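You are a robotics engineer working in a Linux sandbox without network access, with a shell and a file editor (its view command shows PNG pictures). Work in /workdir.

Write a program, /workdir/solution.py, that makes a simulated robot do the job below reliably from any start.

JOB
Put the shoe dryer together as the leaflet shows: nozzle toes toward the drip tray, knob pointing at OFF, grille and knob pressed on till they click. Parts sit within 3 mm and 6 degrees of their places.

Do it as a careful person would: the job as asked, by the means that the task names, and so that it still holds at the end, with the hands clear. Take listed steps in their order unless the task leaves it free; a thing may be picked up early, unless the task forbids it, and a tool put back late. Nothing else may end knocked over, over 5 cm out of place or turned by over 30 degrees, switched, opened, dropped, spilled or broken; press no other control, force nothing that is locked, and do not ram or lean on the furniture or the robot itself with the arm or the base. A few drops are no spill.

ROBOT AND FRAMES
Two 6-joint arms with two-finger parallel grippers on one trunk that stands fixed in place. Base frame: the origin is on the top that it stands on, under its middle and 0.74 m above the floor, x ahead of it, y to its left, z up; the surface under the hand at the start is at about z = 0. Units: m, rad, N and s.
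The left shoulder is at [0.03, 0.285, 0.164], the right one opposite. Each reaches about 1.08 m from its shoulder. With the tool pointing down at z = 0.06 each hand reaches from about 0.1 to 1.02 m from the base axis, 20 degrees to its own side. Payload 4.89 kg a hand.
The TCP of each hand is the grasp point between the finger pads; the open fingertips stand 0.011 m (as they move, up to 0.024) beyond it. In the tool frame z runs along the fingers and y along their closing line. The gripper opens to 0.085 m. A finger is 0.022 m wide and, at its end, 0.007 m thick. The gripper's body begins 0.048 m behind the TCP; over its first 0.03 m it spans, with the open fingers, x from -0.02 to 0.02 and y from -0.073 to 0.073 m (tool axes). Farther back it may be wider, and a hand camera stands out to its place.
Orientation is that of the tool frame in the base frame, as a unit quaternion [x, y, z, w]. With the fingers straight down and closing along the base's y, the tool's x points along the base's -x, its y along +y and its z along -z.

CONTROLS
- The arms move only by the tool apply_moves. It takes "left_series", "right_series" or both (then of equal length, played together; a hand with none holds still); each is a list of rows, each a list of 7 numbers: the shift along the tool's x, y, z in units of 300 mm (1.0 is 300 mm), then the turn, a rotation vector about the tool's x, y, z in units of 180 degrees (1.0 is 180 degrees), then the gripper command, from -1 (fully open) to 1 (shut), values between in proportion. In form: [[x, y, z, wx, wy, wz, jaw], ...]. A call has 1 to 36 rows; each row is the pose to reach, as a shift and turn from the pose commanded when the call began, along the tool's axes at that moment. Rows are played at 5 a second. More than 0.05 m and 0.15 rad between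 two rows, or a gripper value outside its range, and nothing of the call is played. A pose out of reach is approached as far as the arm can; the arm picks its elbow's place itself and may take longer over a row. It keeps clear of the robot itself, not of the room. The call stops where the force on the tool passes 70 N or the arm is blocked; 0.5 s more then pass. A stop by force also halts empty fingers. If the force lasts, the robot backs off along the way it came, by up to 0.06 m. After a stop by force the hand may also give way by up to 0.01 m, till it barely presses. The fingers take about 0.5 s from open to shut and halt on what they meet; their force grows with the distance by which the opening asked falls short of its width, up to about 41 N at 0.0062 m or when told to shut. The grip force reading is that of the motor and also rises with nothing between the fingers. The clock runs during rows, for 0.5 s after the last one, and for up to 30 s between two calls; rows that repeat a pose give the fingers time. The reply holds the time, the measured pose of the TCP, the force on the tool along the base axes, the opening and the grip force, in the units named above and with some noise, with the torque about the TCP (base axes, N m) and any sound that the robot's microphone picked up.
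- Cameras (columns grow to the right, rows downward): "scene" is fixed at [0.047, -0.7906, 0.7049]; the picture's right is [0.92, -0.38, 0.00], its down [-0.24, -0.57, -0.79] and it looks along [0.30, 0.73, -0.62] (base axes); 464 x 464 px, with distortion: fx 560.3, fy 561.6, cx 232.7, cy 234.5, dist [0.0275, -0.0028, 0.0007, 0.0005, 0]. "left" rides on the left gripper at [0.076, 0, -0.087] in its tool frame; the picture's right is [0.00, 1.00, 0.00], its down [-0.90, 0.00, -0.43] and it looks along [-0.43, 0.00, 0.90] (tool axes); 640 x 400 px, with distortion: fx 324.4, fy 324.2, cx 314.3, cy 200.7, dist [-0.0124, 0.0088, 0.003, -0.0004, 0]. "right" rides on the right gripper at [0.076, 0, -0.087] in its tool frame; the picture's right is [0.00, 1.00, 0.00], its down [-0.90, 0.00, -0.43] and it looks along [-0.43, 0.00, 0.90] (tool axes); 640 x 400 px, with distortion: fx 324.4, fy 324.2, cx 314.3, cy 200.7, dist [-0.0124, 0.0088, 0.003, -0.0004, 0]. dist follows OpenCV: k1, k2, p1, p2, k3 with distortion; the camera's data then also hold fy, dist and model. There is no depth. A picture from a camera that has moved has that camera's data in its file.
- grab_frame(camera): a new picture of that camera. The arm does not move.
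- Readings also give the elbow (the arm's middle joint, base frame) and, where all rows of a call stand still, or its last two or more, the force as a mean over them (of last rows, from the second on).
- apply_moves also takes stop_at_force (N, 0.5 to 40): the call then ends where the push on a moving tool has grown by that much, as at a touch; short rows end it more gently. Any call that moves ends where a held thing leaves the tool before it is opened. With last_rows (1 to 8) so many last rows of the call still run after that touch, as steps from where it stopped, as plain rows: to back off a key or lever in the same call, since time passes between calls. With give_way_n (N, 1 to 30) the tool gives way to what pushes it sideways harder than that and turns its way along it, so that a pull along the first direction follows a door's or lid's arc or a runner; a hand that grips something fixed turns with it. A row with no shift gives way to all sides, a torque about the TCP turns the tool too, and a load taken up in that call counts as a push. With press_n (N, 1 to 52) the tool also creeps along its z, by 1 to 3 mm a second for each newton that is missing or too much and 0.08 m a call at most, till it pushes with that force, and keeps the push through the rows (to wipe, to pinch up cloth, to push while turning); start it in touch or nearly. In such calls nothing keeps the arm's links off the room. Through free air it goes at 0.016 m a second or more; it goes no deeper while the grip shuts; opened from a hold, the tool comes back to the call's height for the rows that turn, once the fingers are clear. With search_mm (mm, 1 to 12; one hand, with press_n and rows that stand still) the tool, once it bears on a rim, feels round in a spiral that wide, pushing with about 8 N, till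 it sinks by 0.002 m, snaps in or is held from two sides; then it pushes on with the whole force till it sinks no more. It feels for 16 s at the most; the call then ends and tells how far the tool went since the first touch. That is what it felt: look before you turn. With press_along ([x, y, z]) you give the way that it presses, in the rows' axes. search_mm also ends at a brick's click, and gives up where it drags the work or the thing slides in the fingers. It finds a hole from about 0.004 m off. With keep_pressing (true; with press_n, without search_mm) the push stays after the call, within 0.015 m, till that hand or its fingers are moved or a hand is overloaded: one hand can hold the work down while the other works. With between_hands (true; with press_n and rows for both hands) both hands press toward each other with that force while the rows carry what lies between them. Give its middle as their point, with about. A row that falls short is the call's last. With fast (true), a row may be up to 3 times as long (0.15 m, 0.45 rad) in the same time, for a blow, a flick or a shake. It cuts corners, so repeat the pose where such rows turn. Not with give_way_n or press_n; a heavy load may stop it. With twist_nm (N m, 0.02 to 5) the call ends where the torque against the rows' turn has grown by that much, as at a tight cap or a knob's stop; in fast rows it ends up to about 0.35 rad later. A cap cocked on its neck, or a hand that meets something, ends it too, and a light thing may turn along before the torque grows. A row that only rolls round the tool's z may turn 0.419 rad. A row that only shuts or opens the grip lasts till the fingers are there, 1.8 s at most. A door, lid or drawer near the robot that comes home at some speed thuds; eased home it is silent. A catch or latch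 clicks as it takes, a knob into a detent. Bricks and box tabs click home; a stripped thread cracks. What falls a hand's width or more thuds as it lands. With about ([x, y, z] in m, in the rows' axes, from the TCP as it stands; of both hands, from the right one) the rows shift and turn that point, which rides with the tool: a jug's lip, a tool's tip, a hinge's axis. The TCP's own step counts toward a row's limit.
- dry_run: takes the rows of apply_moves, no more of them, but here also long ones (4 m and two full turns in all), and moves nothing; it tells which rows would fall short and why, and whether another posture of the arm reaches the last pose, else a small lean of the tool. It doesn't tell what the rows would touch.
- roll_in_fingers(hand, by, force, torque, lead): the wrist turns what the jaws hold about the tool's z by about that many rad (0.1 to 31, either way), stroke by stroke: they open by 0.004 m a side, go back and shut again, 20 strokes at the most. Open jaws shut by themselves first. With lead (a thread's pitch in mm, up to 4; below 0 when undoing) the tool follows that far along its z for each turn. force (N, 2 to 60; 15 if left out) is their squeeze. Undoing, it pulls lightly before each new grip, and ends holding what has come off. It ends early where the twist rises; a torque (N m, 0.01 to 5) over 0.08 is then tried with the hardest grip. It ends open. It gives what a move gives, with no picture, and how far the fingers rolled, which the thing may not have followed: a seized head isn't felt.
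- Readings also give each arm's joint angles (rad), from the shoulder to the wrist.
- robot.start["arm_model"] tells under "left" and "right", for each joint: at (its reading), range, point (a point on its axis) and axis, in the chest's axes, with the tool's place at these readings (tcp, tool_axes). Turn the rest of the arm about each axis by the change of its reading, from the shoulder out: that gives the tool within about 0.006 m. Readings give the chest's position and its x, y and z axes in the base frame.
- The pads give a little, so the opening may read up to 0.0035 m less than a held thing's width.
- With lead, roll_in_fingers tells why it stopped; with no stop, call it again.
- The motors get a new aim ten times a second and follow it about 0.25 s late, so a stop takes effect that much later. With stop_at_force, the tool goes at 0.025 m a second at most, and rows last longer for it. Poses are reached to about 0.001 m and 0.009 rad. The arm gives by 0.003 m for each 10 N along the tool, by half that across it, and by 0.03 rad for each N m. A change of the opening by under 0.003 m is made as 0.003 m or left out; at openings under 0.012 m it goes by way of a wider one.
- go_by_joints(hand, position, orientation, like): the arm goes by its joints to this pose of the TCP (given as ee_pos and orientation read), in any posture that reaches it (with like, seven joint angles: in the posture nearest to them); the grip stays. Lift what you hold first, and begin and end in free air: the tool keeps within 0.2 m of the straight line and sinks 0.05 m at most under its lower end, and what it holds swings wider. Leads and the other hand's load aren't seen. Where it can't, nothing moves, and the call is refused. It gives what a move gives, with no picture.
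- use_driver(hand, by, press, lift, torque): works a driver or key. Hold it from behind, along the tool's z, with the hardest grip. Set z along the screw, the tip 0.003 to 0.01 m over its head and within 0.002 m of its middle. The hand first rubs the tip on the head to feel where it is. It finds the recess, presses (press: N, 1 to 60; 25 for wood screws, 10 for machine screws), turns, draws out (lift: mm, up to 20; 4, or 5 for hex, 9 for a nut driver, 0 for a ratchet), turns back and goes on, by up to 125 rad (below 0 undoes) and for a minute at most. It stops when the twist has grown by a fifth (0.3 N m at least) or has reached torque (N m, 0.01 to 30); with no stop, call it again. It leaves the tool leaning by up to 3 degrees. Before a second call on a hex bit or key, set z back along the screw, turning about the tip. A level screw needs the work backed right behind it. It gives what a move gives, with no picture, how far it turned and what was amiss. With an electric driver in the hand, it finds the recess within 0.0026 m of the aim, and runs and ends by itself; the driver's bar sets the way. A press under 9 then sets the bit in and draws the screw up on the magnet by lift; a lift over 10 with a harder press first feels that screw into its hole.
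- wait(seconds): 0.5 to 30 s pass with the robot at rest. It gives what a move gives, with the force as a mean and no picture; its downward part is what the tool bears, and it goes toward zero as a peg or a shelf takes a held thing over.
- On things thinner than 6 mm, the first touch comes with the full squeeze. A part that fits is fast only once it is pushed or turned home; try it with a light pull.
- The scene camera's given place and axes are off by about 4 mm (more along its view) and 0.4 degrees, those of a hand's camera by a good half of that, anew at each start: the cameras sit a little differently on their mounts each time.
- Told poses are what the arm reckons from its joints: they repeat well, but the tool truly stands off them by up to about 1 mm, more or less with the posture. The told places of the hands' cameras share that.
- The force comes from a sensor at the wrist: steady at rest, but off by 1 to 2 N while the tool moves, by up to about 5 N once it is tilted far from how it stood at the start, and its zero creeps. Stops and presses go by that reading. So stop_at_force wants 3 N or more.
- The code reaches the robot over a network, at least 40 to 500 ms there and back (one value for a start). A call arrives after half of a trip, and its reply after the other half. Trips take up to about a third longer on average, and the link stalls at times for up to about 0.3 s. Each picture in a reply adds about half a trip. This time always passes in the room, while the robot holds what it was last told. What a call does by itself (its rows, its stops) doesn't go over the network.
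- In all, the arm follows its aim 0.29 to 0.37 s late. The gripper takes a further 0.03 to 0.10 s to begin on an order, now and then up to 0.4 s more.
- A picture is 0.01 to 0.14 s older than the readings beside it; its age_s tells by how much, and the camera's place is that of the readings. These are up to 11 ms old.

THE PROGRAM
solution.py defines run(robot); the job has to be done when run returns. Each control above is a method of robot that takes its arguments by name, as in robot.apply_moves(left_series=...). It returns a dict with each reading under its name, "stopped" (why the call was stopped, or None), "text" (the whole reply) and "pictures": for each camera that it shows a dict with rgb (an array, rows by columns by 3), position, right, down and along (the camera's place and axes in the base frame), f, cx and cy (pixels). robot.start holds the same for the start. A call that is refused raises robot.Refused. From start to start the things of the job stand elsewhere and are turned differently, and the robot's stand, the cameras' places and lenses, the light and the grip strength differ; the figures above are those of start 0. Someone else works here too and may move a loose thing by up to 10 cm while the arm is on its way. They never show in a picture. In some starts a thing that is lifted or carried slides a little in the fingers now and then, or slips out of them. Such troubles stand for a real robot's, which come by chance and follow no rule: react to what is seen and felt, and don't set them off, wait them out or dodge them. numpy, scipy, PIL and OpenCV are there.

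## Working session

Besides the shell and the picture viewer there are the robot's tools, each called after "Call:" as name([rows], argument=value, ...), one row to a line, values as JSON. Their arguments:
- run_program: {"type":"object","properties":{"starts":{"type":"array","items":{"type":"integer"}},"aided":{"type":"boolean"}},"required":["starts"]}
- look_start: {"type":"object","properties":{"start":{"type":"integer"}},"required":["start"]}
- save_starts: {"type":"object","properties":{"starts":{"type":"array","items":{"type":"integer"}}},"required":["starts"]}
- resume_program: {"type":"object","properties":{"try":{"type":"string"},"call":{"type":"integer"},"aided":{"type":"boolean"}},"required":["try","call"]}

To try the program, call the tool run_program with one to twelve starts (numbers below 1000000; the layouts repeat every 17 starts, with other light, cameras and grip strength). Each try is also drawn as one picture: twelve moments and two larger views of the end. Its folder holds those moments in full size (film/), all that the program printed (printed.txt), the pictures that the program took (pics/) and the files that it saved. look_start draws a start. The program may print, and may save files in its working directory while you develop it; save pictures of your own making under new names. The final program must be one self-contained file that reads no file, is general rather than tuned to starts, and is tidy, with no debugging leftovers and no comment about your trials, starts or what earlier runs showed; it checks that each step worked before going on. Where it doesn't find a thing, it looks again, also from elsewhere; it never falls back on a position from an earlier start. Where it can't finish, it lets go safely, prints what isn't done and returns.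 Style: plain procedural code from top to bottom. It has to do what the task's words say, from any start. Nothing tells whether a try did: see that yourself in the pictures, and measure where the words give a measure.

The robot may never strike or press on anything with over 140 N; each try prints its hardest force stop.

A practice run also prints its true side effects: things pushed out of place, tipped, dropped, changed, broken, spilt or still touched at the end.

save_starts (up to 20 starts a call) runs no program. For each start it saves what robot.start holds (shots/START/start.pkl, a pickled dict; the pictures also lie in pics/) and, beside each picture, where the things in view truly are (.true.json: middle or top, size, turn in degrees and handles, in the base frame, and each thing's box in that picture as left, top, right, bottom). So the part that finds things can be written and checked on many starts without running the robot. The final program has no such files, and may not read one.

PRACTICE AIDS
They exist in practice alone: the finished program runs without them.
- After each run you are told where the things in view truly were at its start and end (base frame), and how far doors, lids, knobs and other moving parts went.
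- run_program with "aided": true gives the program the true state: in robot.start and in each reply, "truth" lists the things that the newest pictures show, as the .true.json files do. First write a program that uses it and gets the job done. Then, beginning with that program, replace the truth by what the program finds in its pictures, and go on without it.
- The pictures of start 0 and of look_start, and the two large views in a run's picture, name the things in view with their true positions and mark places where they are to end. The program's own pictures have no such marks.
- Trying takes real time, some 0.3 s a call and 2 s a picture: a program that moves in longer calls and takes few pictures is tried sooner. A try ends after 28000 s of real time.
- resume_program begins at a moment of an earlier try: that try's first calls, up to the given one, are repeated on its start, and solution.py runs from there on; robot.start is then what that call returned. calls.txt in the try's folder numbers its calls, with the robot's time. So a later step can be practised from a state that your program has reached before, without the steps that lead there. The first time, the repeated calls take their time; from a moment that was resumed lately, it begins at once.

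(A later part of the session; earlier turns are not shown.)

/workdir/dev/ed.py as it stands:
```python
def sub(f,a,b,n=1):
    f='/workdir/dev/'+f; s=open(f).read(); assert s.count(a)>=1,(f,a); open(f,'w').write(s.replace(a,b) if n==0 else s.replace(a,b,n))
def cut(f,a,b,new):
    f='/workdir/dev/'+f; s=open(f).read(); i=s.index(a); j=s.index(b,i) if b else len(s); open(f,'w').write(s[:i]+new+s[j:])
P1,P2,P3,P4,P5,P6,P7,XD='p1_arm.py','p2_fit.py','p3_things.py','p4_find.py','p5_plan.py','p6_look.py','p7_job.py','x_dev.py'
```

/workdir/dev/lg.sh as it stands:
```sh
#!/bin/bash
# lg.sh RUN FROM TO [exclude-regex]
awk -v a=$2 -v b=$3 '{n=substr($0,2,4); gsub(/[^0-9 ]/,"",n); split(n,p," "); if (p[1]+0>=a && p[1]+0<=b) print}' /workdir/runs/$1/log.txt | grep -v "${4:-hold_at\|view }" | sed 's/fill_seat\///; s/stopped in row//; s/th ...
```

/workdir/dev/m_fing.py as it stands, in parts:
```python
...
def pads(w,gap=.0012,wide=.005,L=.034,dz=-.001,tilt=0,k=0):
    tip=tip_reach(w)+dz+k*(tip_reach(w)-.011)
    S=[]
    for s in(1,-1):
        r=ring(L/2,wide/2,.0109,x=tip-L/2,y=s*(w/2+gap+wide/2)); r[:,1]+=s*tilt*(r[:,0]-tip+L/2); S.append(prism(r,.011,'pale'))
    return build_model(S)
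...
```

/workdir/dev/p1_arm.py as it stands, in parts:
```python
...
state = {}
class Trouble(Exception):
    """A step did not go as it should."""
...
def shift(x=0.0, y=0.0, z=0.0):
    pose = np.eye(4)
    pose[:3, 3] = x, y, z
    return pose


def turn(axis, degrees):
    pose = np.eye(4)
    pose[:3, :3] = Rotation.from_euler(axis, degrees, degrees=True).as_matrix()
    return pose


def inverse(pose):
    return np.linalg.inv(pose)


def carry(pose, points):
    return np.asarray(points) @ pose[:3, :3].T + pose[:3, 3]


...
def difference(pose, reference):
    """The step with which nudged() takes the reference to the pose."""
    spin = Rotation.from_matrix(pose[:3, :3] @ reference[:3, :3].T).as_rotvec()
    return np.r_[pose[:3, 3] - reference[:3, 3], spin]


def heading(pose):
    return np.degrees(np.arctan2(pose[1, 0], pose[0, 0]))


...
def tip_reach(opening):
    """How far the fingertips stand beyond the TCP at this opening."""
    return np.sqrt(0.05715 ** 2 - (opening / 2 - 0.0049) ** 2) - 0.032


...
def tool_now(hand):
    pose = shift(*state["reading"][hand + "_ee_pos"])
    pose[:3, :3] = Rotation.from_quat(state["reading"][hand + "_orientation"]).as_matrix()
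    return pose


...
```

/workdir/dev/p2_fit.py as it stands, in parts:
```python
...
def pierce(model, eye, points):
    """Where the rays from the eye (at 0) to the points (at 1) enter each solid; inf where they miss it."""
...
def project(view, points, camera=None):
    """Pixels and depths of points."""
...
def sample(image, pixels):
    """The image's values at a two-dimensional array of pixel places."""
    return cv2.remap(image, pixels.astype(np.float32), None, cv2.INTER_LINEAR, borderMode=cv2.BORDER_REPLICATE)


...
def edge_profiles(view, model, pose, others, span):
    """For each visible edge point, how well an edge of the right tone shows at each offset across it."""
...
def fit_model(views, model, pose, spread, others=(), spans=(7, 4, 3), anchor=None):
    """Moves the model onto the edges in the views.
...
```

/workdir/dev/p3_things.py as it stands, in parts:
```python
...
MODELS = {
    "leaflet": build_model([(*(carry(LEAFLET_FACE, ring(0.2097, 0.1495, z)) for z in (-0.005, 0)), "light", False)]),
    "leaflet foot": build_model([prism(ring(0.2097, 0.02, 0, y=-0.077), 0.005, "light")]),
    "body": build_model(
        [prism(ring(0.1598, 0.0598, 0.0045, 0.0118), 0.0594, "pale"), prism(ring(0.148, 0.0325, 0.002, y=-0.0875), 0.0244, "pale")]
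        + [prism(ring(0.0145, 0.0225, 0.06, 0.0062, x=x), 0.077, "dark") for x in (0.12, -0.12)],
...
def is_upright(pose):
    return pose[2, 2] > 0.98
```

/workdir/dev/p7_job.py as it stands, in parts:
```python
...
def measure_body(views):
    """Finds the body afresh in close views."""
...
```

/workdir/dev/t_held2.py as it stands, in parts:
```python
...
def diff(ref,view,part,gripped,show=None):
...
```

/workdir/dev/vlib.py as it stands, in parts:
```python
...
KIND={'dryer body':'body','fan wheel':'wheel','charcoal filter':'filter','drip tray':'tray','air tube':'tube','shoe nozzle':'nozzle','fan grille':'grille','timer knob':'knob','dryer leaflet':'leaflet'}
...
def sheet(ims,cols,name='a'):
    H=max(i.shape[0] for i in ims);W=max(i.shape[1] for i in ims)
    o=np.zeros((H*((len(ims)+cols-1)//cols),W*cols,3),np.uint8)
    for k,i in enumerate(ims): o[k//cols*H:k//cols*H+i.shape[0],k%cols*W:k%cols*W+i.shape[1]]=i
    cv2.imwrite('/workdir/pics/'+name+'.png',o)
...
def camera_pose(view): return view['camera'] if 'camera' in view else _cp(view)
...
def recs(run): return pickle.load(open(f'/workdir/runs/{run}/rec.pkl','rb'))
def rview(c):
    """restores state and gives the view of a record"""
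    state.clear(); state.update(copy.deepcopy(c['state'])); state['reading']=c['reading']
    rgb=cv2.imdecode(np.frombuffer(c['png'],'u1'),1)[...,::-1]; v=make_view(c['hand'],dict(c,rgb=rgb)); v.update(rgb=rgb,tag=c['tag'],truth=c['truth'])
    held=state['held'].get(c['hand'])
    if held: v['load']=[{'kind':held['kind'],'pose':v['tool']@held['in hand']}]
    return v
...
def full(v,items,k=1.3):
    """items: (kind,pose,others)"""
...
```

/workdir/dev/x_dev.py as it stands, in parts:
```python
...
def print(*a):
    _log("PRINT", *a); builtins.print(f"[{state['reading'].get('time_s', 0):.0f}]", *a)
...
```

```bash
cd /workdir; grep -n "SEAT 9\|SEAT 10\|INSPECT" runs/018_start36/log.txt; W=200 bash dev/lg.sh 018_start36 322 377 "view \|follow" | grep -v thing | tail -75
```

```text
409:[316  703.4] SEAT 9 nozzle
442:[340  758.8] SEAT 10 nozzle
476:[365  809.5] INSPECT
[322 721.0] r take/glide 21 {'saf': 6} [325.7,-334.7,76.0] F [0.0,-0.1,-0.1] T [0.0,0.01,0.01] w 0.0648 
[323 722.7] r take/glide 3 {'saf': 6} [325.8,-334.6,71.8] F [0.3,-0.2,0.2] T [0.02,0.04,0.02] w 0.0648 
[324 725.0] r take/set_jaws 2 [325.7,-334.5,72.2] F [0.1,-0.22,0.58] T [0.02,0.04,0.03] w 0.0413 
[325 725.0] grip [-0.0,0.0,0.0] [0.0,0.0,-0.0] sup 0.28 seen 0.56 [317.7,-342.4,0.0] yaw 133.9 tilt 0.0 TRUE [318.0,-342.0,0.0] yaw 133.0 tilt 0
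[326 727.6] r take/glide 3 {'saf': 12} [325.4,-334.5,83.8] F [0.4,-0.4,-0.6] T [0.05,0.06,0.02] w 0.0413 
[327 729.9] r take/glide 6 [325.5,-334.3,192.2] F [0.4,0.0,-0.7] T [-0.01,0.05,0.01] w 0.0413 
[331 739.9] held same [332.5,-172.9,269.9] yaw -91.4 tilt 0.2 TRUE [331.0,-173.0,270.0] yaw -92.0 tilt 0
[331 739.9] body [-0.29,-0.2,-0.0] [0.0,-0.0,0.02] sup 0.99 seen 0.57 [334.1,-52.6,-0.0] yaw -91.1 tilt 0.0 TRUE [334.0,-53.0,0.0] yaw -91.0 tilt 0
[331 739.9] seated tube [119.9,0.0,135.0] yaw 180.0 tilt 0.0 sup 0.75 seen 0.59 [331.7,-172.5,135.0] yaw 88.8 tilt 0.0 TRUE [332.0,-172.0,135.0] yaw -91.0 tilt 0
[332 743.6] r insert/hold_at/glide 4 [320.3,-172.8,316.2] F [0.4,-0.3,0.0] T [0.02,0.06,0.01] w 0.0413 
[333 743.6] held [0.0,0.0,1.5] [0.0,0.0,0.0] [331.5,-173.2,242.5] yaw -90.9 tilt 0.3 TRUE [331.0,-173.0,245.0] yaw -92.0 tilt 2
[333 743.6] body [-0.08,-0.02,-0.0] [0.0,-0.0,0.01] sup 1.00 seen 0.56 [334.0,-52.6,-0.0] yaw -91.1 tilt 0.0 TRUE [334.0,-53.0,0.0] yaw -91.0 tilt 0
[333 743.6] seated tube [119.9,0.0,135.0] yaw 180.0 tilt 0.0 sup 0.84 seen 0.47 [331.7,-172.5,135.0] yaw 88.9 tilt 0.0 TRUE [332.0,-172.0,135.0] yaw -91.0 tilt 0
[334 746.2] r insert/hold_at/glide 2 [320.3,-172.0,312.2] F [0.1,-0.2,-0.1] T [0.02,0.02,0.02] w 0.0413 
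[335 747.7] r insert/hold_at/glide 2 [320.6,-172.9,306.6] F [0.1,-0.2,-0.4] T [0.02,0.02,0.02] w 0.0413 
[336 751.5] r insert/feel_in/glide 13 {'saf': 3.5} [320.8,-172.8,281.7] F [-0.1,-0.3,0.0] T [0.05,-0.04,0.02] w 0.0413 
[337 753.4] r insert/feel_in/press 4 {'press_n': 6} [321.1,-172.2,280.0] F [0.68,-0.04,4.04] T [-0.04,-0.16,0.03] w 0.0413 
[338 755.7] r let_go/set_jaws 2 [321.0,-172.1,279.9] F [0.18,-0.2,0.12] T [0.05,0.02,0.02] w 0.0533 
[339 758.8] r let_go 9 [321.2,-172.6,398.1] F [-0.2,0.1,0.1] T [-0.02,-0.04,0.0] w 0.0533 
[340 758.8] body [0.19,-0.1,-0.0] [0.0,0.0,-0.01] sup 0.88 seen 0.66 [334.2,-52.7,-0.0] yaw -91.1 tilt 0.0 TRUE [334.0,-53.0,0.0] yaw -91.0 tilt 0
[340 758.8] seated nozzle [119.9,0.1,210.0] yaw -0.1 tilt 0.0 sup 0.97 seen 1.00 [331.9,-172.6,210.0] yaw -91.3 tilt 0.0 TRUE [332.0,-172.0,210.0] yaw -92.0 tilt 0
[340 758.8] SEAT 10 nozzle
[340 758.8] take nozzle [343.5,-478.1,-0.0] yaw 83.7 tilt 0.0 right tilt 0 width 0.041 open 0.065 score 0.0327 goal [336.6,67.3,210.0] yaw -91.1 tilt 0.0
[341 761.4] r take/set_jaws 2 [321.2,-172.6,397.9] F [-0.01,-0.06,0.07] T [-0.01,0.0,-0.01] w 0.0653 
[345 767.7] r take/glide 2 [354.2,-478.7,177.5] F [0.5,-0.1,0.2] T [0.01,0.09,0.01] w 0.0653 
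[346 773.1] r take/glide 21 {'saf': 6} [354.3,-480.1,75.4] F [0.1,-0.3,0.3] T [0.03,0.02,0.03] w 0.0653 
[347 774.6] r take/glide 2 {'saf': 6} [353.5,-479.1,72.3] F [0.2,0.1,0.3] T [-0.03,0.03,0.02] w 0.0653 
[348 776.9] r take/set_jaws 2 [353.5,-479.1,72.6] F [0.24,0.12,0.42] T [-0.03,0.06,0.02] w 0.0413 
[349 776.9] grip [0.01,-0.05,-0.0] [-0.0,-0.0,0.0] sup 0.92 seen 0.43 [342.9,-477.5,0.0] yaw 83.5 tilt 0.0 TRUE [343.0,-478.0,0.0] yaw 84.0 tilt 0
[350 779.5] r take/glide 3 {'saf': 12} [353.3,-479.0,84.0] F [0.2,-0.1,-0.6] T [0.0,0.03,0.0] w 0.0413 
[351 781.9] r take/glide 6 [353.5,-478.4,192.7] F [0.0,-0.2,0.0] T [0.02,0.02,0.01] w 0.0413 
[354 788.0] held [0.0,0.0,6.75] [0.0,0.0,0.0] [337.8,67.6,261.6] yaw -91.4 tilt 0.1 TRUE [335.0,68.0,272.0] yaw -91.0 tilt 3
[354 788.0] body [0.49,0.51,-0.0] [0.0,-0.0,-0.0] sup 0.91 seen 0.51 [334.7,-52.2,-0.0] yaw -91.1 tilt 0.0 TRUE [334.0,-53.0,0.0] yaw -91.0 tilt 0
[354 788.0] seated tube [-120.0,-0.1,135.0] yaw 0.0 tilt 0.0 sup 0.35 seen 0.51 [337.0,67.8,135.0] yaw -91.1 tilt 0.0 TRUE [336.0,68.0,135.0] yaw -91.0 tilt 0
[355 791.4] r insert/hold_at/glide 3 [326.0,67.9,323.9] F [0.0,-0.1,-0.2] T [0.01,0.03,0.04] w 0.0413 
[356 791.4] held [-2.35,0.0,-6.34] [-0.0,-2.5,-0.0] [334.5,67.2,250.9] yaw -90.9 tilt 2.4 TRUE [334.0,68.0,255.0] yaw -91.0 tilt 3
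[356 791.4] body [0.04,-0.06,0.0] [-0.0,0.0,-0.02] sup 0.92 seen 0.52 [334.7,-52.3,-0.0] yaw -91.2 tilt 0.0 TRUE [334.0,-53.0,0.0] yaw -91.0 tilt 0
[356 791.4] seated tube [-120.0,-0.0,135.0] yaw 0.0 tilt 0.0 sup 0.36 seen 0.53 [337.1,67.7,135.0] yaw -91.1 tilt 0.0 TRUE [336.0,68.0,135.0] yaw -91.0 tilt 0
[357 794.3] r insert/hold_at/glide 3 [325.8,67.9,310.6] F [0.3,-0.1,-0.3] T [0.01,0.05,0.01] w 0.0413 
[358 795.9] r insert/hold_at/glide 2 [325.6,69.0,305.2] F [0.4,-0.5,0.0] T [0.07,0.06,0.01] w 0.0413 
[359 798.5] r insert/feel_in/glide 13 {'saf': 3.5} [325.3,68.6,295.2] F [0.3,-0.1,-0.3] T [0.0,0.06,0.01] w 0.0413 STOP 8 
[360 800.6] r insert/feel_in/press 4 {'press_n': 6} [325.4,68.8,286.4] F [0.22,-0.24,-0.14] T [0.02,0.06,0.01] w 0.0413 
[361 802.4] r insert/feel_in/glide 3 {'saf': 3.5} [325.4,68.8,282.4] F [0.3,-0.2,-0.7] T [0.02,0.06,0.02] w 0.0413 STOP 3 
[362 804.3] r insert/feel_in/press 4 {'press_n': 6} [325.4,68.8,281.9] F [-1.03,-0.71,4.78] T [-0.06,0.07,0.01] w 0.0413 
[363 806.5] r let_go/set_jaws 2 [325.4,68.8,281.9] F [0.18,-0.21,0.43] T [0.04,0.0,0.02] w 0.0533 
[364 809.5] r let_go 9 [325.7,68.5,400.2] F [0.1,-0.2,-0.4] T [0.01,0.01,0.0] w 0.0533 
[365 809.5] body [-0.0,0.12,-0.0] [-0.0,-0.0,0.01] sup 0.78 seen 0.66 [334.7,-52.2,-0.0] yaw -91.1 tilt 0.0 TRUE [334.0,-53.0,0.0] yaw -91.0 tilt 0
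[365 809.5] seated nozzle [-119.9,0.0,210.0] yaw 0.0 tilt 0.0 sup 0.70 seen 1.00 [337.1,67.8,210.0] yaw -91.1 tilt 0.0 TRUE [333.0,68.0,211.0] yaw -91.0 tilt 5
[365 809.5] INSPECT
[366 812.0] l inspect/set_jaws 2 [593.2,286.3,437.3] F [-0.41,-0.52,-0.47] T [0.04,-0.06,0.04] w 0.0852 
[367 813.7] r inspect/set_jaws 2 [325.7,68.5,400.0] F [0.04,-0.16,-0.26] T [-0.01,0.01,0.0] w 0.0852 
[372 828.0] go left False [253.3,49.1,376.4] yaw 128.8 tilt 11.9 cpu 0.0
[372 828.0] go left False [263.2,61.4,373.8] yaw 156.3 tilt 19.5 cpu 0.0
[372 828.0] go left False [239.1,41.9,373.9] yaw 101.4 tilt 19.5 cpu 0.0
[375 837.8] body [-0.73,-0.04,-0.0] [0.0,-0.0,-0.01] sup 0.94 seen 0.56 [334.0,-52.2,-0.0] yaw -91.2 tilt 0.0 TRUE [334.0,-53.0,0.0] yaw -91.0 tilt 0
[375 837.8] at seat filter 0 True sup 0.84 seen 0.58 worth 0.84 [-70.2,-0.2,22.0] yaw -179.8 tilt 0.0 TRUE [335.0,18.0,22.0] yaw -91.0 tilt 0
[375 837.8] at seat knob 2 True sup 0.96 seen 1.00 worth 0.96 [69.9,-10.3,59.8] yaw -1.2 tilt 0.0 TRUE [323.0,-122.0,60.0] yaw -91.0 tilt 0
[375 837.8] at seat grille 3 True sup 0.95 seen 1.00 worth 0.95 [-0.0,-0.0,53.9] yaw 30.1 tilt 0.1 TRUE [334.0,-52.0,54.0] yaw 37.0 tilt 0
[375 837.8] at seat tray 4 True sup 0.94 seen 0.58 worth 0.94 [-0.4,-89.4,13.9] yaw 179.9 tilt 0.0 TRUE [245.0,-50.0,14.0] yaw -91.0 tilt 0
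[375 837.8] at seat tube 5 True sup 0.63 seen 0.54 worth 0.61 [120.2,-0.2,59.9] yaw -0.2 tilt 0.0 TRUE [332.0,-172.0,60.0] yaw -91.0 tilt 0
[375 837.8] at seat tube 6 True sup 0.58 seen 0.54 worth 0.57 [-120.2,-0.0,60.0] yaw -179.4 tilt 0.0 TRUE [337.0,68.0,60.0] yaw 89.0 tilt 0
[375 837.8] at seat tube 7 True sup 0.73 seen 0.54 worth 0.71 [120.2,-0.2,134.9] yaw 179.9 tilt 0.1 TRUE [332.0,-172.0,135.0] yaw -91.0 tilt 0
[375 837.8] at seat tube 8 True sup 0.71 seen 0.54 worth 0.70 [-120.4,0.2,134.9] yaw 0.7 tilt 0.0 TRUE [337.0,68.0,135.0] yaw -91.0 tilt 0
[375 837.8] at seat nozzle 9 True sup 0.89 seen 1.00 worth 0.89 [120.4,-0.0,209.9] yaw -0.7 tilt 0.1 TRUE [332.0,-172.0,210.0] yaw -92.0 tilt 0
[375 837.8] at seat nozzle 10 True sup 0.79 seen 1.00 worth 0.79 [-120.4,-0.1,209.8] yaw -0.2 tilt 0.1 TRUE [333.0,68.0,211.0] yaw -91.0 tilt 5
[375 837.8] LEAVE
[377 845.8] PRINT The shoe dryer is put together.
[377 845.8] walls 0.7274181839543247 0.538 0.6310000000000001
```

```bash
cd /workdir && cat > dev/t_slips.py <<'E'
exec(open('/workdir/dev/vlib.py').read())
for run in sys.argv[1:]:
    ref=None; n=0
    for i,c in enumerate(recs(run)):
        h=c['hand']; held=c['state']['held'].get(h)
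        if not held: continue
        state['reading']=c['reading']; T=tool_now(h); P=T@held['in hand']; m=carry(P,MODELS[held['kind']]['middle'])
        ts=[t for t in c['truth'] if KIND.get(t['name'])==held['kind']]
        if not ts: continue
        t=min(ts,key=lambda t:np.linalg.norm(t['centre']-m)); loc=carry(inverse(T),t['centre'])
        if 'note_grip' in c['tag']: ref=(loc,i,t['tilt'],t['yaw']-heading(T)); last=np.zeros(3); n+=1; continue
        d=(loc-ref[0])*1000
        if np.linalg.norm(d-last)>1.9 or t['tilt']-ref[2]>1: print(run,i,'ref',ref[1],'call',c['call'],held['kind'],c['tag'],'d',d.round(1),'tilt',t['tilt'],'dyaw',round((t['yaw']-heading(T)-ref[3]+180)%360-180)); last=d
    print(run,'grips',n)
E
OMP_NUM_THREADS=1 python3 dev/t_slips.py $(cd runs; ls -d 018_*) | sed 's/018_start//; s/fill_seat.//; s/  */ /g'
```

```text
34 21 ref 20 call 59 filter insert/sight d [-0.3 0.9 4.5] tilt 0 dyaw 1
34 42 ref 40 call 159 tray insert/sight d [ 0.5 -0.6 -0.8] tilt 2 dyaw 0
34 43 ref 40 call 164 tray insert/feel_in d [ 0.2 0.1 -0.9] tilt 2 dyaw 0
34 52 ref 51 call 204 tube insert/sight d [-0.7 0.2 4.8] tilt 1 dyaw 0
34 58 ref 56 call 230 tube insert/sight d [-1.4 -0.2 3.4] tilt 0 dyaw 0
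34 79 ref 78 call 338 nozzle insert/sight d [ 0.5 -0.4 -2.9] tilt 2 dyaw 1
34 80 ref 78 call 340 nozzle insert/sight d [ 1. -0.1 -3.3] tilt 2 dyaw 1
34 grips 13
35 grips 12
36 26 ref 25 call 83 wheel insert/sight d [ 0.3 -0.1 6.6] tilt 0 dyaw 0
36 51 ref 50 call 218 tube insert/sight d [-0.7 0.6 5.2] tilt 0 dyaw 0
36 74 ref 72 call 333 nozzle insert/sight d [-0.1 0.1 -3. ] tilt 2 dyaw 0
36 78 ref 77 call 354 nozzle insert/sight d [-2.5 -0. -5.7] tilt 3 dyaw 0
36 79 ref 77 call 356 nozzle insert/sight d [-2.6 -0.5 -5.7] tilt 3 dyaw -1
36 grips 14
37 68 ref 67 call 295 tube insert/sight d [ 0.5 -1.2 19.4] tilt 1 dyaw 0
37 87 ref 86 call 392 nozzle insert/sight d [ 2.8 -0.4 -8.4] tilt 4 dyaw 0
37 88 ref 86 call 394 nozzle insert/sight d [ 2.6 -0.4 -7.7] tilt 3 dyaw 0
37 99 ref 98 call 453 nozzle insert/sight d [ 1.4 0.5 -5.3] tilt 2 dyaw 1
37 grips 18
38 45 ref 44 call 193 tray insert/sight d [-0.6 -0.1 2.8] tilt 3 dyaw 0
38 47 ref 44 call 200 tray insert/feel_in d [-0.7 0.2 3. ] tilt 2 dyaw 0
38 48 ref 44 call 202 tray insert/feel_in d [0.2 0.1 3.6] tilt 2 dyaw 0
38 grips 16
41 grips 13
43 38 ref 37 call 145 knob insert/sight d [ 0.2 -0.1 3.1] tilt 0 dyaw 0
43 55 ref 54 call 222 tube insert/sight d [-0.4 -0.1 1.9] tilt 1 dyaw 0
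43 65 ref 64 call 270 tube insert/sight d [-0.8 0.7 4.3] tilt 0 dyaw -1
43 grips 12
44 41 ref 40 call 156 tray insert/sight d [ 4.1 -0.8 15.1] tilt 18 dyaw -1
44 61 ref 43 call 221 tray insert/feel_in d [ 1.2 -0.1 4.1] tilt 0 dyaw 0
44 91 ref 89 call 359 nozzle insert/sight d [-1.5 0.8 -1. ] tilt 0 dyaw 0
44 grips 12
45 54 ref 53 call 243 tube insert/sight d [-2.1 0.9 0. ] tilt 0 dyaw 0
45 69 ref 68 call 313 tube insert/sight d [-0.4 0.8 4.2] tilt 0 dyaw 1
45 79 ref 78 call 359 nozzle insert/sight d [ 1.4 -1.2 -4.7] tilt 2 dyaw 0
45 grips 19
46 30 ref 29 call 127 wheel insert/sight d [0.2 0.3 5.2] tilt 1 dyaw -1
46 66 ref 65 call 295 tube insert/sight d [-0. 0.5 9.1] tilt 1 dyaw 0
46 grips 13
47 grips 11
48 grips 12
```

```bash
cd /workdir && sed -n '/^def measure_held/,/^def measure_body/p' dev/p7_job.py; cat dev/t_held.py
```

```text
def measure_held(hand, view):
    """Finds whether the part has slid or swung between the pads, by comparing its edges with those at the grip."""
    part = state["held"][hand]
    gripped, first_view = part["as gripped"]
    first, now = (edge_profiles(dict(first_view, image=one["image"]), MODELS[part["kind"]], gripped, (), span)
                  for one, span in ((first_view, 3), (view, 45)))
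    rows = np.arange(len(first["merit"]))
    best = np.argmax((first["merit"] + 0.5 * first["sharp"]) / (1 + (first["offsets"] / 2) ** 2), 1)
    pad = shift(z=tip_reach(part["width"]) - 0.004)
    stir = first["slope"] @ np.array([[0, 0, 0.001, 0, 0, 0], difference(pad @ turn("y", 1) @ inverse(pad) @ gripped, gripped)]).T
    weights = np.minimum(np.linalg.norm(stir, axis=1) / 1.5, 1) ** 2 * (first["sharp"][rows, best] > 0.5)
    offsets = np.arange(-45, 45.1, 0.25)
    shown = np.array([(np.minimum(sharp / 0.5, 1)[:, None] * np.exp(-((places[:, None] - offsets) / 0.85) ** 2)).max(0)
                      for places, sharp in zip(now["offsets"], now["sharp"])])

    def agreement(pose):
        moved = ((project(first_view, carry(pose, first["local"]))[0] - first["pixels"]) * first["normal"]).sum(1)
        return shown[rows, np.searchsorted(offsets[:-1], moved + first["offsets"][rows, best] - 0.125)] @ weights / weights.sum()

    slips = [(slide, swing, shift(z=slide) @ pad @ turn("y", swing) @ inverse(pad) @ gripped)
             for slide in np.arange(-0.003, 0.015, 0.00025) for swing in np.arange(-12, 12.1, 0.5)]
    score, swing, pose = max(((agreement(pose) - 0.012 * abs(swing) + 30 * min(slide, 0), swing, pose)
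                              for slide, swing, pose in slips), key=lambda slip: slip[0])
    if agreement(part["in hand"]) < 0.65 * score:
        part["in hand"] = pose
        if abs(swing) > (6 if part["kind"] == "tray" else 3.5):
            raise Trouble(f"the {part['kind']} has swung in the fingers")
    if score < 0.3:
        raise Trouble(f"the {part['kind']} can't be made out in the fingers")
    view["load"] = [{"kind": part["kind"], "pose": view["tool"] @ part["in hand"]}]


def measure_body(views):
exec(open('/workdir/dev/vlib.py').read())
def cases(runs):
    for run in runs:
        R=recs(run); prev=None
        for i,c in enumerate(R):
            h=c['hand']; held=c['state']['held'].get(h)
            if held and ('sight' in c['tag'] or 'set_down' in c['tag']):
                yield run,i,c,(prev is None)
                prev=i
            elif 'take' in c['tag']: prev=None
def truez(v,part):
    P=v['tool']@part['in hand']; c=carry(P,MODELS[part['kind']]['middle'])
    ts=[t for t in v['truth'] if KIND.get(t['name'])==part['kind']]
    if not ts: return None
    return min(ts,key=lambda t:np.linalg.norm(t['centre']-c))
if __name__=='__main__':
  for run,i,c,first in cases(['012_start5']+[f'013_start{k}' for k in (0,5,6,8,12)]):
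    v=rview(c); h=c['hand']; part=state['held'][h]; kind=part['kind']
    if first: H=part['in hand']
    model=MODELS[kind]; views=[dict(v,tool=np.eye(4),load=[])]
    t=truez(v,part); P=v['tool']@H
    down=-v['tool'][2,:3]; pad=np.array([0,0,tip_reach(part['width'])-.004])
    f0=fit_model(views,model,H,(0.0001,0.0001,0.00002,0.0005,0.0005,.02 if kind=='knob' else .001),spans=(4,3))
    if first and f0['support']>.75 and abs(difference(f0['pose'],H)[0])<.001: H=f0['pose']
    t0=time.time(); res=[]
    for z in (-2,0,2,4,6,8,10,13):
        for p in (0,-3,3,-6,6,-10,10):
            S=shift(*(down*z/1000))@shift(*pad)@turn('y',p)@shift(*-pad)@H
            f=fit_model(views,model,S,(0.00002,0.00003,0.0002,0.0003,0.002,.005 if kind=='knob' else .001),spans=(4,3))
            res.append((f['support'],z,p,f))
    res.sort(key=lambda r:-r[0])
    stay=[r for r in res if r[1]==0 and r[2]==0][0]
    print(run[4:],i,kind,'dz true %.1f'%((P[2,3]-t['foot_top_z'][0])*1000) if t else '','tilt',t and t['tilt'],'| H0 %.2f dx %.1f'%(f0['support'],difference(f0['pose'],H)[0]*1000),'stay %.2f dz %.1f'%(stay[0],difference(stay[3]['pose'],H)[2]*1000),'|',' '.join('%.2f(%.1f,%.1f)'%(r[0],difference(r[3]['pose'],H)[2]*1000,np.degrees(difference(r[3]['pose'],H)[4])) for r in res[:3]),'%.1fs'%(time.time()-t0))
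```

```bash
cd /workdir && python3 - <<'E'
exec(open('dev/ed.py').read())
cut(P7,'def measure_held(','def measure_body(','''def slip_in_view(part, view):
    """The pose in the fingers at which the edges that the part had at the grip best meet those in this view.

    Also gives how well they meet there, and how well at the pose that is known so far.
    """
    gripped, first_view = part["as gripped"]
    first, now = (edge_profiles(dict(first_view, image=one["image"]), MODELS[part["kind"]], gripped, (), span)
                  for one, span in ((first_view, 3), (view, 60)))
    rows = np.arange(len(first["merit"]))
    best = np.argmax((first["merit"] + 0.5 * first["sharp"]) / (1 + (first["offsets"] / 2) ** 2), 1)
    pad = shift(z=tip_reach(part["width"]) - 0.004)
    stir = first["slope"] @ np.array([[0, 0, 0.001, 0, 0, 0], difference(pad @ turn("y", 1) @ inverse(pad) @ gripped, gripped)]).T
    weights = np.minimum(np.linalg.norm(stir, axis=1) / 1.5, 1) ** 2 * (first["sharp"][rows, best] > 0.5)
    offsets = np.arange(-60, 60.1, 0.25)
    shown = np.array([(np.minimum(sharp / 0.5, 1)[:, None] * np.exp(-((places[:, None] - offsets) / 0.85) ** 2)).max(0)
                      for places, sharp in zip(now["offsets"], now["sharp"])])

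    def agreement(poses, asides):
        points = first["local"] @ np.swapaxes(poses[:, :3, :3], 1, 2) + poses[:, None, :3, 3]
        places = ((project(first_view, points)[0] - first["pixels"]) * first["normal"]).sum(-1) + first["offsets"][rows, best]
        columns = (np.clip((places + aside * first["slope"][:, 0] + 60.125) * 4, 0, len(offsets) - 1).astype(int) for aside in asides)
        return np.array([shown[rows, column] @ weights for column in columns]) / max(weights.sum(), 1)

    asides, slides, swings = np.arange(-0.003, 0.0031, 0.00025), np.arange(-0.011, 0.021, 0.00025), np.arange(-12, 12.1, 0.5)
    swung = np.array([pad @ turn("y", swing) @ inverse(pad) @ gripped for swing in swings])
    poses = np.array([shift(z=slide) @ swung for slide in slides])
    scores = agreement(poses.reshape(-1, 4, 4), asides).reshape(len(asides), len(slides), len(swings))
    scores -= 50 * np.abs(asides)[:, None, None] + 4 * np.abs(slides)[:, None] + 0.012 * np.abs(swings)
    aside, slide, swing = np.unravel_index(scores.argmax(), scores.shape)
    return shift(asides[aside]) @ poses[slide, swing], scores.max(), agreement(part["in hand"][None], [0])[0, 0]


def measure_held(hand, view):
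    """Finds whether the part has slid or swung between the pads."""
    part = state["held"][hand]
    pose, score, score_unmoved = slip_in_view(part, view)
    if score < 0.3:
        raise Trouble(f"the {part['kind']} can't be made out in the fingers")
    if score_unmoved < 0.65 * score:
        part["in hand"] = pose
        if abs(difference(pose, part["as gripped"][0])[4]) > np.radians(6 if part["kind"] == "tray" else 3.5):
            raise Trouble(f"the {part['kind']} has swung in the fingers")
    view["load"] = [{"kind": part["kind"], "pose": view["tool"] @ part["in hand"]}]


''')
E
cat > dev/t_held3.py <<'E'
exec(open('/workdir/dev/vlib.py').read())
def cases(run):
    R=recs(run)
    for i,c in enumerate(R):
        h=c['hand']; held=c['state']['held'].get(h)
        if not held: continue
        v=rview(c); part=state['held'][h]; T=tool_now(h); m=carry(T@part['in hand'],MODELS[part['kind']]['middle'])
        ts=[t for t in c['truth'] if KIND.get(t['name'])==part['kind']]
        t=min(ts,key=lambda t:np.linalg.norm(t['centre']-m)) if ts else None
        loc=carry(inverse(T),t['centre']) if t else np.full(3,np.nan)
        if 'note_grip' in c['tag']: ref=dict(v,tool=np.eye(4),load=[]); loc0=loc; continue
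        G=part['as gripped'][0]; part['as gripped']=(G,ref); part['in hand']=G
        yield i,v,part,(loc-loc0)*1000,t and t['tilt']
if __name__=='__main__':
  for run in sys.argv[1:]:
    low=1
    for i,v,part,d,tilt in cases(run):
        t0=time.time(); pose,s,s0=slip_in_view(part,v); G=part['in hand']; m=MODELS[part['kind']]['middle']
        e=(carry(pose,m)-carry(G,m))*1000; ch=s0<.65*s; low=min(low,s)
        if ch or abs(d[2])>1.6 or (tilt or 0)>1 or s<.45: print(run[9:],i,part['kind'],'true',d[[0,2]].round(1),tilt,'est',e[[0,2]].round(1),np.degrees(difference(pose,G)[4]).round(1),'s %.2f %.2f'%(s,s0),'CH' if ch else '', 'BAD' if abs((e*ch-d)[2])>1.6 else '','%.1fs'%(time.time()-t0),flush=True)
E
export OMP_NUM_THREADS=1 OPENBLAS_NUM_THREADS=1
(python3 dev/t_held3.py 018_start{34,35,36,37,38,41} > /tmp/a.txt & python3 dev/t_held3.py 018_start{43,44,45,46,47,48} > /tmp/b.txt; wait; cat /tmp/a.txt /tmp/b.txt)
```

```text
34 21 filter true [-0.3  4.5] 0 est [0.  5.3] 0.0 s 0.89 0.05 CH  0.3s
34 22 filter true [0.4 5. ] 0 est [0.  5.3] 0.0 s 0.84 0.14 CH  0.3s
34 31 knob true [-0.3  0.4] 0 est [0.3 0.3] -1.5 s 0.81 0.47 CH  0.2s
34 32 knob true [0.4 0.1] 1 est [0.3 0.3] -1.0 s 0.79 0.48 CH  0.2s
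34 41 tray true [-0.3 -0.4] 0 est [0.6 6.2] 2.5 s 0.55 0.28 CH BAD 0.1s
34 42 tray true [ 0.5 -0.8] 2 est [ 0.1 -0.1] 1.0 s 0.58 0.34 CH  0.1s
34 43 tray true [ 0.2 -0.9] 2 est [ 0.4 -0.9] 1.0 s 0.71 0.17 CH  0.1s
34 52 tube true [-0.7  4.8] 1 est [0.3 4. ] 0.0 s 0.68 0.14 CH  0.6s
34 53 tube true [-0.9  4.3] 1 est [0.  4.3] 0.0 s 0.68 0.16 CH  0.5s
34 58 tube true [-1.4  3.4] 0 est [0.2 1.7] -0.5 s 0.59 0.13 CH BAD 0.5s
34 79 nozzle true [ 0.5 -2.9] 2 est [-0.  -1.5] -0.5 s 0.68 0.38 CH  0.2s
34 80 nozzle true [ 1.  -3.3] 2 est [-0.  -1.5] -0.5 s 0.68 0.49  BAD 0.2s
35 45 tray true [0.1 0.3] 0 est [0.1 0.9] 1.0 s 0.82 0.37 CH  0.1s
36 26 wheel true [0.3 6.6] 0 est [0.  6.3] 0.0 s 0.73 0.21 CH  0.3s
36 27 wheel true [1.1 6.8] 0 est [0.  6.3] 0.0 s 0.73 0.32 CH  0.3s
36 51 tube true [-0.7  5.2] 0 est [0.  5.5] 0.0 s 0.65 0.23 CH  0.5s
36 52 tube true [-0.4  5.3] 0 est [0.  5.5] 0.0 s 0.69 0.21 CH  0.6s
36 74 nozzle true [-0.1 -3. ] 2 est [0.5 0. ] 0.0 s 0.55 0.32 CH BAD 0.3s
36 78 nozzle true [-2.5 -5.7] 3 est [-0.1 -2.1] -1.5 s 0.54 0.23 CH BAD 0.3s
36 79 nozzle true [-2.6 -5.7] 3 est [ 0.  -9.7] 0.5 s 0.63 0.27 CH BAD 0.2s
37 47 tray true [-0.4 -0.4] 1 est [0.  0.2] 0.5 s 0.83 0.45 CH  0.1s
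37 68 tube true [ 0.5 19.4] 1 est [ 0.8 19.3] 0.0 s 0.46 0.11 CH  0.5s
37 87 nozzle true [ 2.8 -8.4] 4 est [ 0.1 -1.1] -2.0 s 0.49 0.16 CH BAD 0.3s
37 88 nozzle true [ 2.6 -7.7] 3 est [-0.4  8.8] -1.5 s 0.49 0.14 CH BAD 0.3s
37 99 nozzle true [ 1.4 -5.3] 2 est [ 0.6 -0.9] -2.5 s 0.57 0.20 CH BAD 0.2s
37 100 nozzle true [ 2.  -5.5] 0 est [ 0.1 -0.4] -2.5 s 0.55 0.22 CH BAD 0.2s
37 101 nozzle true [ 1.6 -5.8] 1 est [ 0.1 -0.4] -2.5 s 0.54 0.25 CH BAD 0.2s
37 102 nozzle true [ 1.5 -5.8] 1 est [-0.1 -3. ] -1.0 s 0.56 0.18 CH BAD 0.2s
38 45 tray true [-0.6  2.8] 3 est [ 0.1 -1.3] 0.5 s 0.59 0.16 CH BAD 0.1s
38 46 tray true [-0.2  2.6] 1 est [ 0.2 -0.2] 1.5 s 0.71 0.12 CH BAD 0.1s
38 47 tray true [-0.7  3. ] 2 est [0.2 0. ] 2.0 s 0.67 0.29 CH BAD 0.1s
38 48 tray true [0.2 3.6] 2 est [ 0.2 -0.7] 1.5 s 0.63 0.25 CH BAD 0.1s
38 49 tray true [-0.2  3. ] 1 est [0.2 0.3] 2.0 s 0.66 0.25 CH BAD 0.1s
43 38 knob true [0.2 3.1] 0 est [-0.2  3. ] -0.5 s 0.73 0.04 CH  0.2s
43 39 knob true [0.3 2.7] 1 est [0.6 1.8] -1.5 s 0.75 0.13 CH  0.2s
43 55 tube true [-0.4  1.9] 1 est [0.3 1.5] 0.0 s 0.59 0.14 CH  0.5s
43 56 tube true [-0.4  1.9] 1 est [0.3 1.5] 0.0 s 0.61 0.19 CH  0.4s
43 65 tube true [-0.8  4.3] 0 est [0.  3.8] 0.0 s 0.67 0.13 CH  0.5s
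43 66 tube true [-0.7  3.7] 0 est [0.  3.8] 0.0 s 0.66 0.06 CH  0.5s
44 41 tray true [ 4.1 15.1] 18 est [2.4 4.2] 12.0 s 0.29 0.15 CH BAD 0.1s
44 44 tray true [0.5 1.1] 0 est [0.  2.2] 0.5 s 0.80 0.12 CH  0.1s
44 45 tray true [-0.2 -0.2] 1 est [ 0.  -1.6] 0.5 s 0.82 0.09 CH  0.1s
44 46 tray true [0.8 0.3] 0 est [ 0.  -1.6] 0.5 s 0.77 0.11 CH BAD 0.1s
44 47 tray true [-0.3  0.7] 0 est [ 0.1 -1.1] 1.0 s 0.79 0.14 CH BAD 0.1s
44 48 tray true [-0.1  0.4] 1 est [ 0.1 -1.1] 1.0 s 0.79 0.13 CH  0.1s
44 49 tray true [-0.1  0.6] 0 est [ 0.  -1.8] 0.5 s 0.79 0.10 CH BAD 0.1s
44 50 tray true [0.3 0.5] 0 est [ 0.  -1.8] 0.5 s 0.79 0.11 CH BAD 0.1s
44 51 tray true [0.6 0.7] 1 est [ 0.1 -1.1] 1.0 s 0.80 0.11 CH BAD 0.1s
44 52 tray true [-0.3  0.5] 1 est [ 0.1 -1.4] 1.0 s 0.78 0.15 CH BAD 0.1s
44 53 tray true [0.4 0.8] 1 est [ 0.1 -1.4] 1.0 s 0.78 0.14 CH BAD 0.1s
44 54 tray true [0.3 0.2] 1 est [0.4 3.6] 1.5 s 0.79 0.20 CH BAD 0.1s
44 55 tray true [0.4 0.4] 1 est [ 0.1 -1.4] 1.0 s 0.77 0.19 CH BAD 0.1s
44 56 tray true [0.2 0.3] 1 est [ 0.1 -1.6] 1.0 s 0.80 0.25 CH BAD 0.1s
44 57 tray true [0. 1.] 1 est [ 0.1 -1.6] 1.0 s 0.79 0.19 CH BAD 0.1s
44 58 tray true [-0.1  0.8] 0 est [ 0.2 -0.7] 1.5 s 0.78 0.29 CH  0.1s
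44 59 tray true [-0.   0.4] 0 est [ 0.1 -1.4] 1.0 s 0.79 0.29 CH BAD 0.1s
44 60 tray true [0.1 0.9] 0 est [ 0.1 -1.6] 1.0 s 0.80 0.19 CH BAD 0.1s
44 61 tray true [1.2 4.1] 0 est [0.6 1.9] 5.0 s 0.75 0.24 CH BAD 0.1s
45 50 tray true [-0.2 -0.3] 1 est [0.5 0.1] -0.5 s 0.77 0.43 CH  0.1s
45 69 tube true [-0.4  4.2] 0 est [0.  4.5] 0.0 s 0.69 0.20 CH  0.5s
45 70 tube true [-0.5  3.9] 0 est [-0.2  5. ] 0.0 s 0.65 0.17 CH  0.5s
45 79 nozzle true [ 1.4 -4.7] 2 est [-0.1 -1.1] -1.5 s 0.57 0.19 CH BAD 0.2s
45 80 nozzle true [ 1.5 -5.5] 1 est [-0.1 -3.8] -1.0 s 0.60 0.25 CH BAD 0.2s
46 25 filter true [-0.4  0. ] 0 est [0.3 0.3] 0.0 s 0.82 0.52 CH  0.3s
46 26 filter true [ 0.2 -0. ] 0 est [0.5 0. ] 0.0 s 0.83 0.36 CH  0.3s
46 30 wheel true [0.2 5.2] 1 est [0.3 4.5] 0.5 s 0.72 0.25 CH  0.3s
46 31 wheel true [0.4 5.1] 1 est [0.3 4.5] 0.5 s 0.73 0.14 CH  0.3s
46 47 tray true [-0.2  0.4] 0 est [-0.2 -0.6] 0.5 s 0.89 0.33 CH  0.1s
46 66 tube true [-0.   9.1] 1 est [0.3 8. ] 0.0 s 0.69 0.12 CH  0.6s
46 67 tube true [0.7 8.3] 1 est [0.  8.3] 0.0 s 0.65 0.21 CH  0.5s
48 21 filter true [-0.1  0.5] 0 est [ 0.2 -0.8] 0.5 s 0.87 0.51 CH  0.3s
48 22 filter true [ 0.5 -0.2] 1 est [ 0.2 -0.8] 0.5 s 0.85 0.54 CH  0.3s
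```

```bash
cd /workdir && cat > dev/t2.py <<'E'
exec(open('/workdir/dev/vlib.py').read())
ims=[]
for run,idx in (('018_start37',(86,87)),('018_start36',(77,78))):
    R=recs(run)
    for i in idx:
        v=rview(R[i]); h=v['hand']; part=state['held'][h]
        G=part['as gripped'][0] if 'as gripped' in part and i==idx[1] else part['in hand']
        v=dict(v,tool=np.eye(4),load=[])
        ims.append(full(v,[('nozzle',G,())],1.6)[130:640,250:780])
sheet(ims,2)
E
OMP_NUM_THREADS=1 python3 dev/t2.py
```

```text
(no output)
```

View /workdir/pics/a.png

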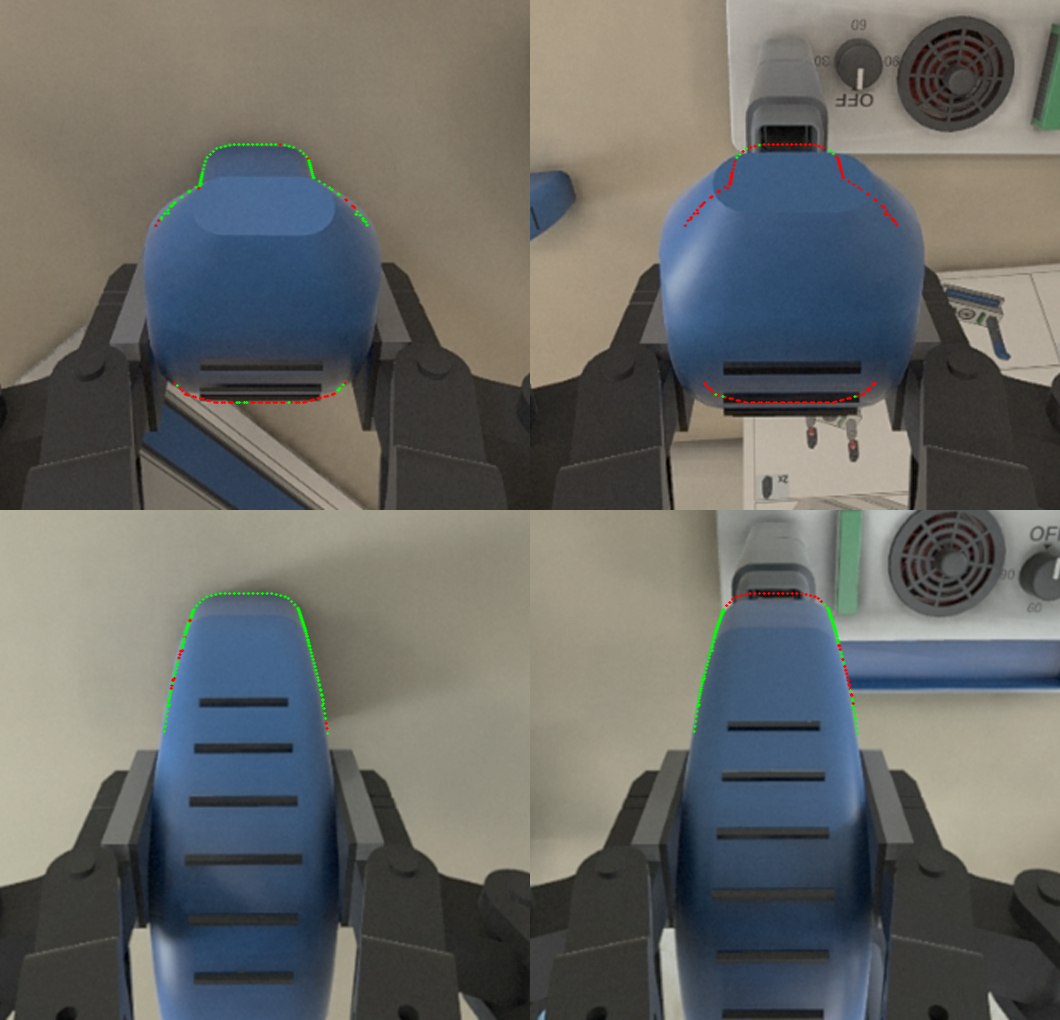

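```bash
cd /workdir && cat > dev/t2.py <<'E'
exec(open('/workdir/dev/vlib.py').read())
from scipy.optimize import least_squares
obs=[]
for run in sorted(glob.glob('runs/018_*')):
    R=recs(run[5:])
    for i,c in enumerate(R):
        h=c['hand']; held=c['state']['held'].get(h)
        if not(held and held['kind']=='nozzle' and 'note_grip' in c['tag']) or not is_upright(held['pose']): continue
        v=rview(c); v=dict(v,tool=np.eye(4),load=[]); G=held['in hand']
        f=fit_model([v],MODELS['nozzle'],G,(0.0001, 0.0001, 1e-6, 0.0005, 1e-6, 0.001)); G=f['pose']
        eye=carry(inverse(G),camera_pose(v)[:3,3])
        back=np.array([(26,0),(26,24),(20.75,44.35),(12,65),(-2.1,82.1),(-17.6,93.1),(-33.25,97.9),(-42.9,98.1),(-50,96.5)])/1000
        s=np.r_[0,np.cumsum(np.linalg.norm(np.diff(back,axis=0),axis=1))]; t=np.arange(0,s[-1],.0001)
        P=np.c_[0*t,np.interp(t,s,back[:,0]),np.interp(t,s,back[:,1])]
        vis=pierce(MODELS['nozzle'],eye,P).min(1)>.98
        px=project(v,carry(G,P))[0]; val=sample(v['image'],px[None])[0][:,2]
        from scipy.ndimage import median_filter,label
        base=median_filter(val,91); dark=(val<.66*base)&vis&(px[:,1]<398); L,n=label(dark); out=[]
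        for k in range(1,n+1):
            ii=np.flatnonzero(L==k); m=P[int(ii.mean())]
            X=m+np.arange(-.015,.015,.0001)[:,None]*[1,0,0]; w=(sample(v['image'],project(v,carry(G,X))[0][None])[0][:,2]<.66*base[ii[0]]).sum()*.05
            out.append(f'({m[1]*1000:.1f},{m[2]*1000:.1f} t{len(ii)/10:.1f} w{w:.1f})')
        print(run[-2:],i,'eye',(eye*1000).round(),'sup %.2f'%f['support'],' '.join(out))
E
OMP_NUM_THREADS=1 python3 dev/t2.py
```

```text
34 73 eye [  0. -89. 163.] sup 0.83 (-17.0,92.7 t1.6 w5.2) (-24.2,95.1 t2.9 w10.4)
34 78 eye [ -1. -89. 163.] sup 0.55 (-18.1,93.2 t2.2 w8.3) (-24.9,95.4 t2.0 w9.9)
35 68 eye [  0. -86. 154.] sup 0.62 (-24.5,95.2 t1.6 w9.7)
35 73 eye [ -1.  64. 153.] sup 0.95 (15.2,57.4 t2.7 w10.1) (9.5,68.0 t2.2 w10.7) (2.3,76.8 t2.2 w11.0) (-5.8,84.7 t2.1 w12.0) (-15.2,91.4 t0.8 w10.7)
36 72 eye [ -1. -88. 162.] sup 0.28 (-20.0,93.8 t2.1 w9.9) (-27.0,96.0 t2.6 w10.4)
36 77 eye [  1.  66. 163.] sup 0.92 (15.2,57.5 t2.8 w10.1) (9.5,68.1 t2.3 w10.5) (2.2,76.8 t2.3 w11.1) (-5.8,84.8 t2.1 w11.9) (-14.7,91.1 t2.2 w13.1) (-25.4,95.5 t2.5 w9.7)
37 86 eye [  1. -85. 157.] sup 0.62 (-18.0,93.2 t1.6 w8.0) (-24.3,95.1 t1.8 w10.0)
37 93 eye [  0. -85. 158.] sup 0.60 (-24.4,95.2 t3.1 w9.6)
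37 98 eye [  1. -85. 158.] sup 0.61 (-17.9,93.2 t2.2 w9.2) (-24.4,95.2 t1.7 w9.7)
37 107 eye [ -0. -85. 158.] sup 0.58 (-9.1,87.1 t1.9 w3.9) (-17.8,93.2 t2.0 w9.2) (-24.4,95.2 t1.8 w10.1)
38 107 eye [  0. -86. 158.] sup 0.57 (-24.8,95.3 t2.4 w9.8)
38 112 eye [ -0.  64. 158.] sup 0.98 (15.3,57.1 t2.5 w10.0) (9.7,67.8 t2.2 w10.4) (2.4,76.6 t2.0 w11.0) (-5.5,84.5 t1.6 w11.5) (-14.6,91.0 t2.0 w11.9) (-25.1,95.4 t2.6 w9.6)
41 71 eye [  1. -87. 165.] sup 0.57 (-8.9,86.9 t2.0 w6.3) (-17.9,93.2 t2.7 w10.0) (-25.2,95.4 t2.8 w9.8)
41 76 eye [  2. -86. 165.] sup 0.49 (-18.4,93.3 t1.4 w10.1) (-25.6,95.6 t2.8 w9.8)
43 74 eye [  3. -86. 157.] sup 0.86 (-9.7,87.5 t1.3 w1.2) (-18.1,93.2 t0.7 w0.4) (-24.5,95.2 t3.2 w9.6)
43 79 eye [  4. -86. 157.] sup 0.62 (-24.5,95.2 t2.0 w9.7)
44 84 eye [ -1. -85. 160.] sup 0.65 (-17.7,93.1 t1.3 w9.8) (-24.9,95.4 t2.9 w9.9)
44 89 eye [ -1. -84. 160.] sup 0.63 (-24.1,95.1 t1.7 w10.1)
45 73 eye [ -0.  66. 163.] sup 0.88 (15.1,57.7 t2.7 w10.1) (9.4,68.2 t2.2 w10.5) (2.0,77.1 t2.1 w11.0) (-6.4,85.2 t1.0 w11.6) (-15.6,91.7 t0.8 w10.8) (-26.9,95.9 t0.7 w9.2)
45 78 eye [  0.  65. 162.] sup 0.91 (15.2,57.4 t2.9 w10.1) (9.5,68.1 t2.3 w10.5) (2.2,76.8 t2.0 w10.9) (-5.9,84.8 t1.6 w11.2) (-14.9,91.2 t2.3 w9.5) (-25.1,95.4 t1.9 w9.3)
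45 91 eye [ -0.  66. 163.] sup 0.90 (15.1,57.6 t2.8 w10.0) (9.4,68.1 t2.2 w10.5) (2.1,77.0 t2.1 w11.0) (-5.9,84.8 t1.6 w11.2) (-14.5,90.9 t1.0 w10.6) (-25.1,95.4 t1.2 w9.3)
45 107 eye [ -0. -88. 163.] sup 0.60 (-17.4,93.0 t1.5 w9.1) (-24.5,95.2 t3.1 w9.7)
46 70 eye [  1. -90. 162.] sup 0.64 (-17.4,93.0 t0.7 w5.1) (-24.2,95.1 t3.0 w9.9)
46 75 eye [ -0.  67. 163.] sup 0.98 (15.2,57.4 t2.8 w10.1) (9.5,68.1 t2.4 w10.6) (2.2,76.8 t2.2 w11.1) (-5.8,84.7 t2.1 w12.2) (-15.1,91.3 t1.9 w10.6) (-26.2,95.7 t1.0 w9.6)
47 66 eye [  1. -85. 162.] sup 0.50 (-18.0,93.2 t2.2 w10.0) (-25.3,95.5 t2.8 w10.0)
47 71 eye [ -0.  64. 161.] sup 0.95 (15.0,57.9 t2.8 w9.9) (9.2,68.4 t2.3 w10.5) (2.0,77.1 t2.1 w11.0) (-6.0,84.9 t1.9 w12.5) (-14.9,91.2 t2.0 w14.4) (-25.7,95.6 t2.5 w9.7)
48 68 eye [  2. -84. 155.] sup 0.54 (-18.5,93.4 t0.4 w2.1) (-25.0,95.4 t3.1 w9.7)
48 73 eye [ -1.  63. 154.] sup 0.98 (15.2,57.5 t2.8 w10.1) (9.5,68.1 t2.2 w10.5) (2.2,76.8 t2.0 w11.0) (-5.8,84.8 t2.2 w11.4) (-14.1,90.6 t0.2 w9.9) (-15.4,91.5 t1.0 w11.6) (-26.7,95.9 t0.7 w9.5)
```

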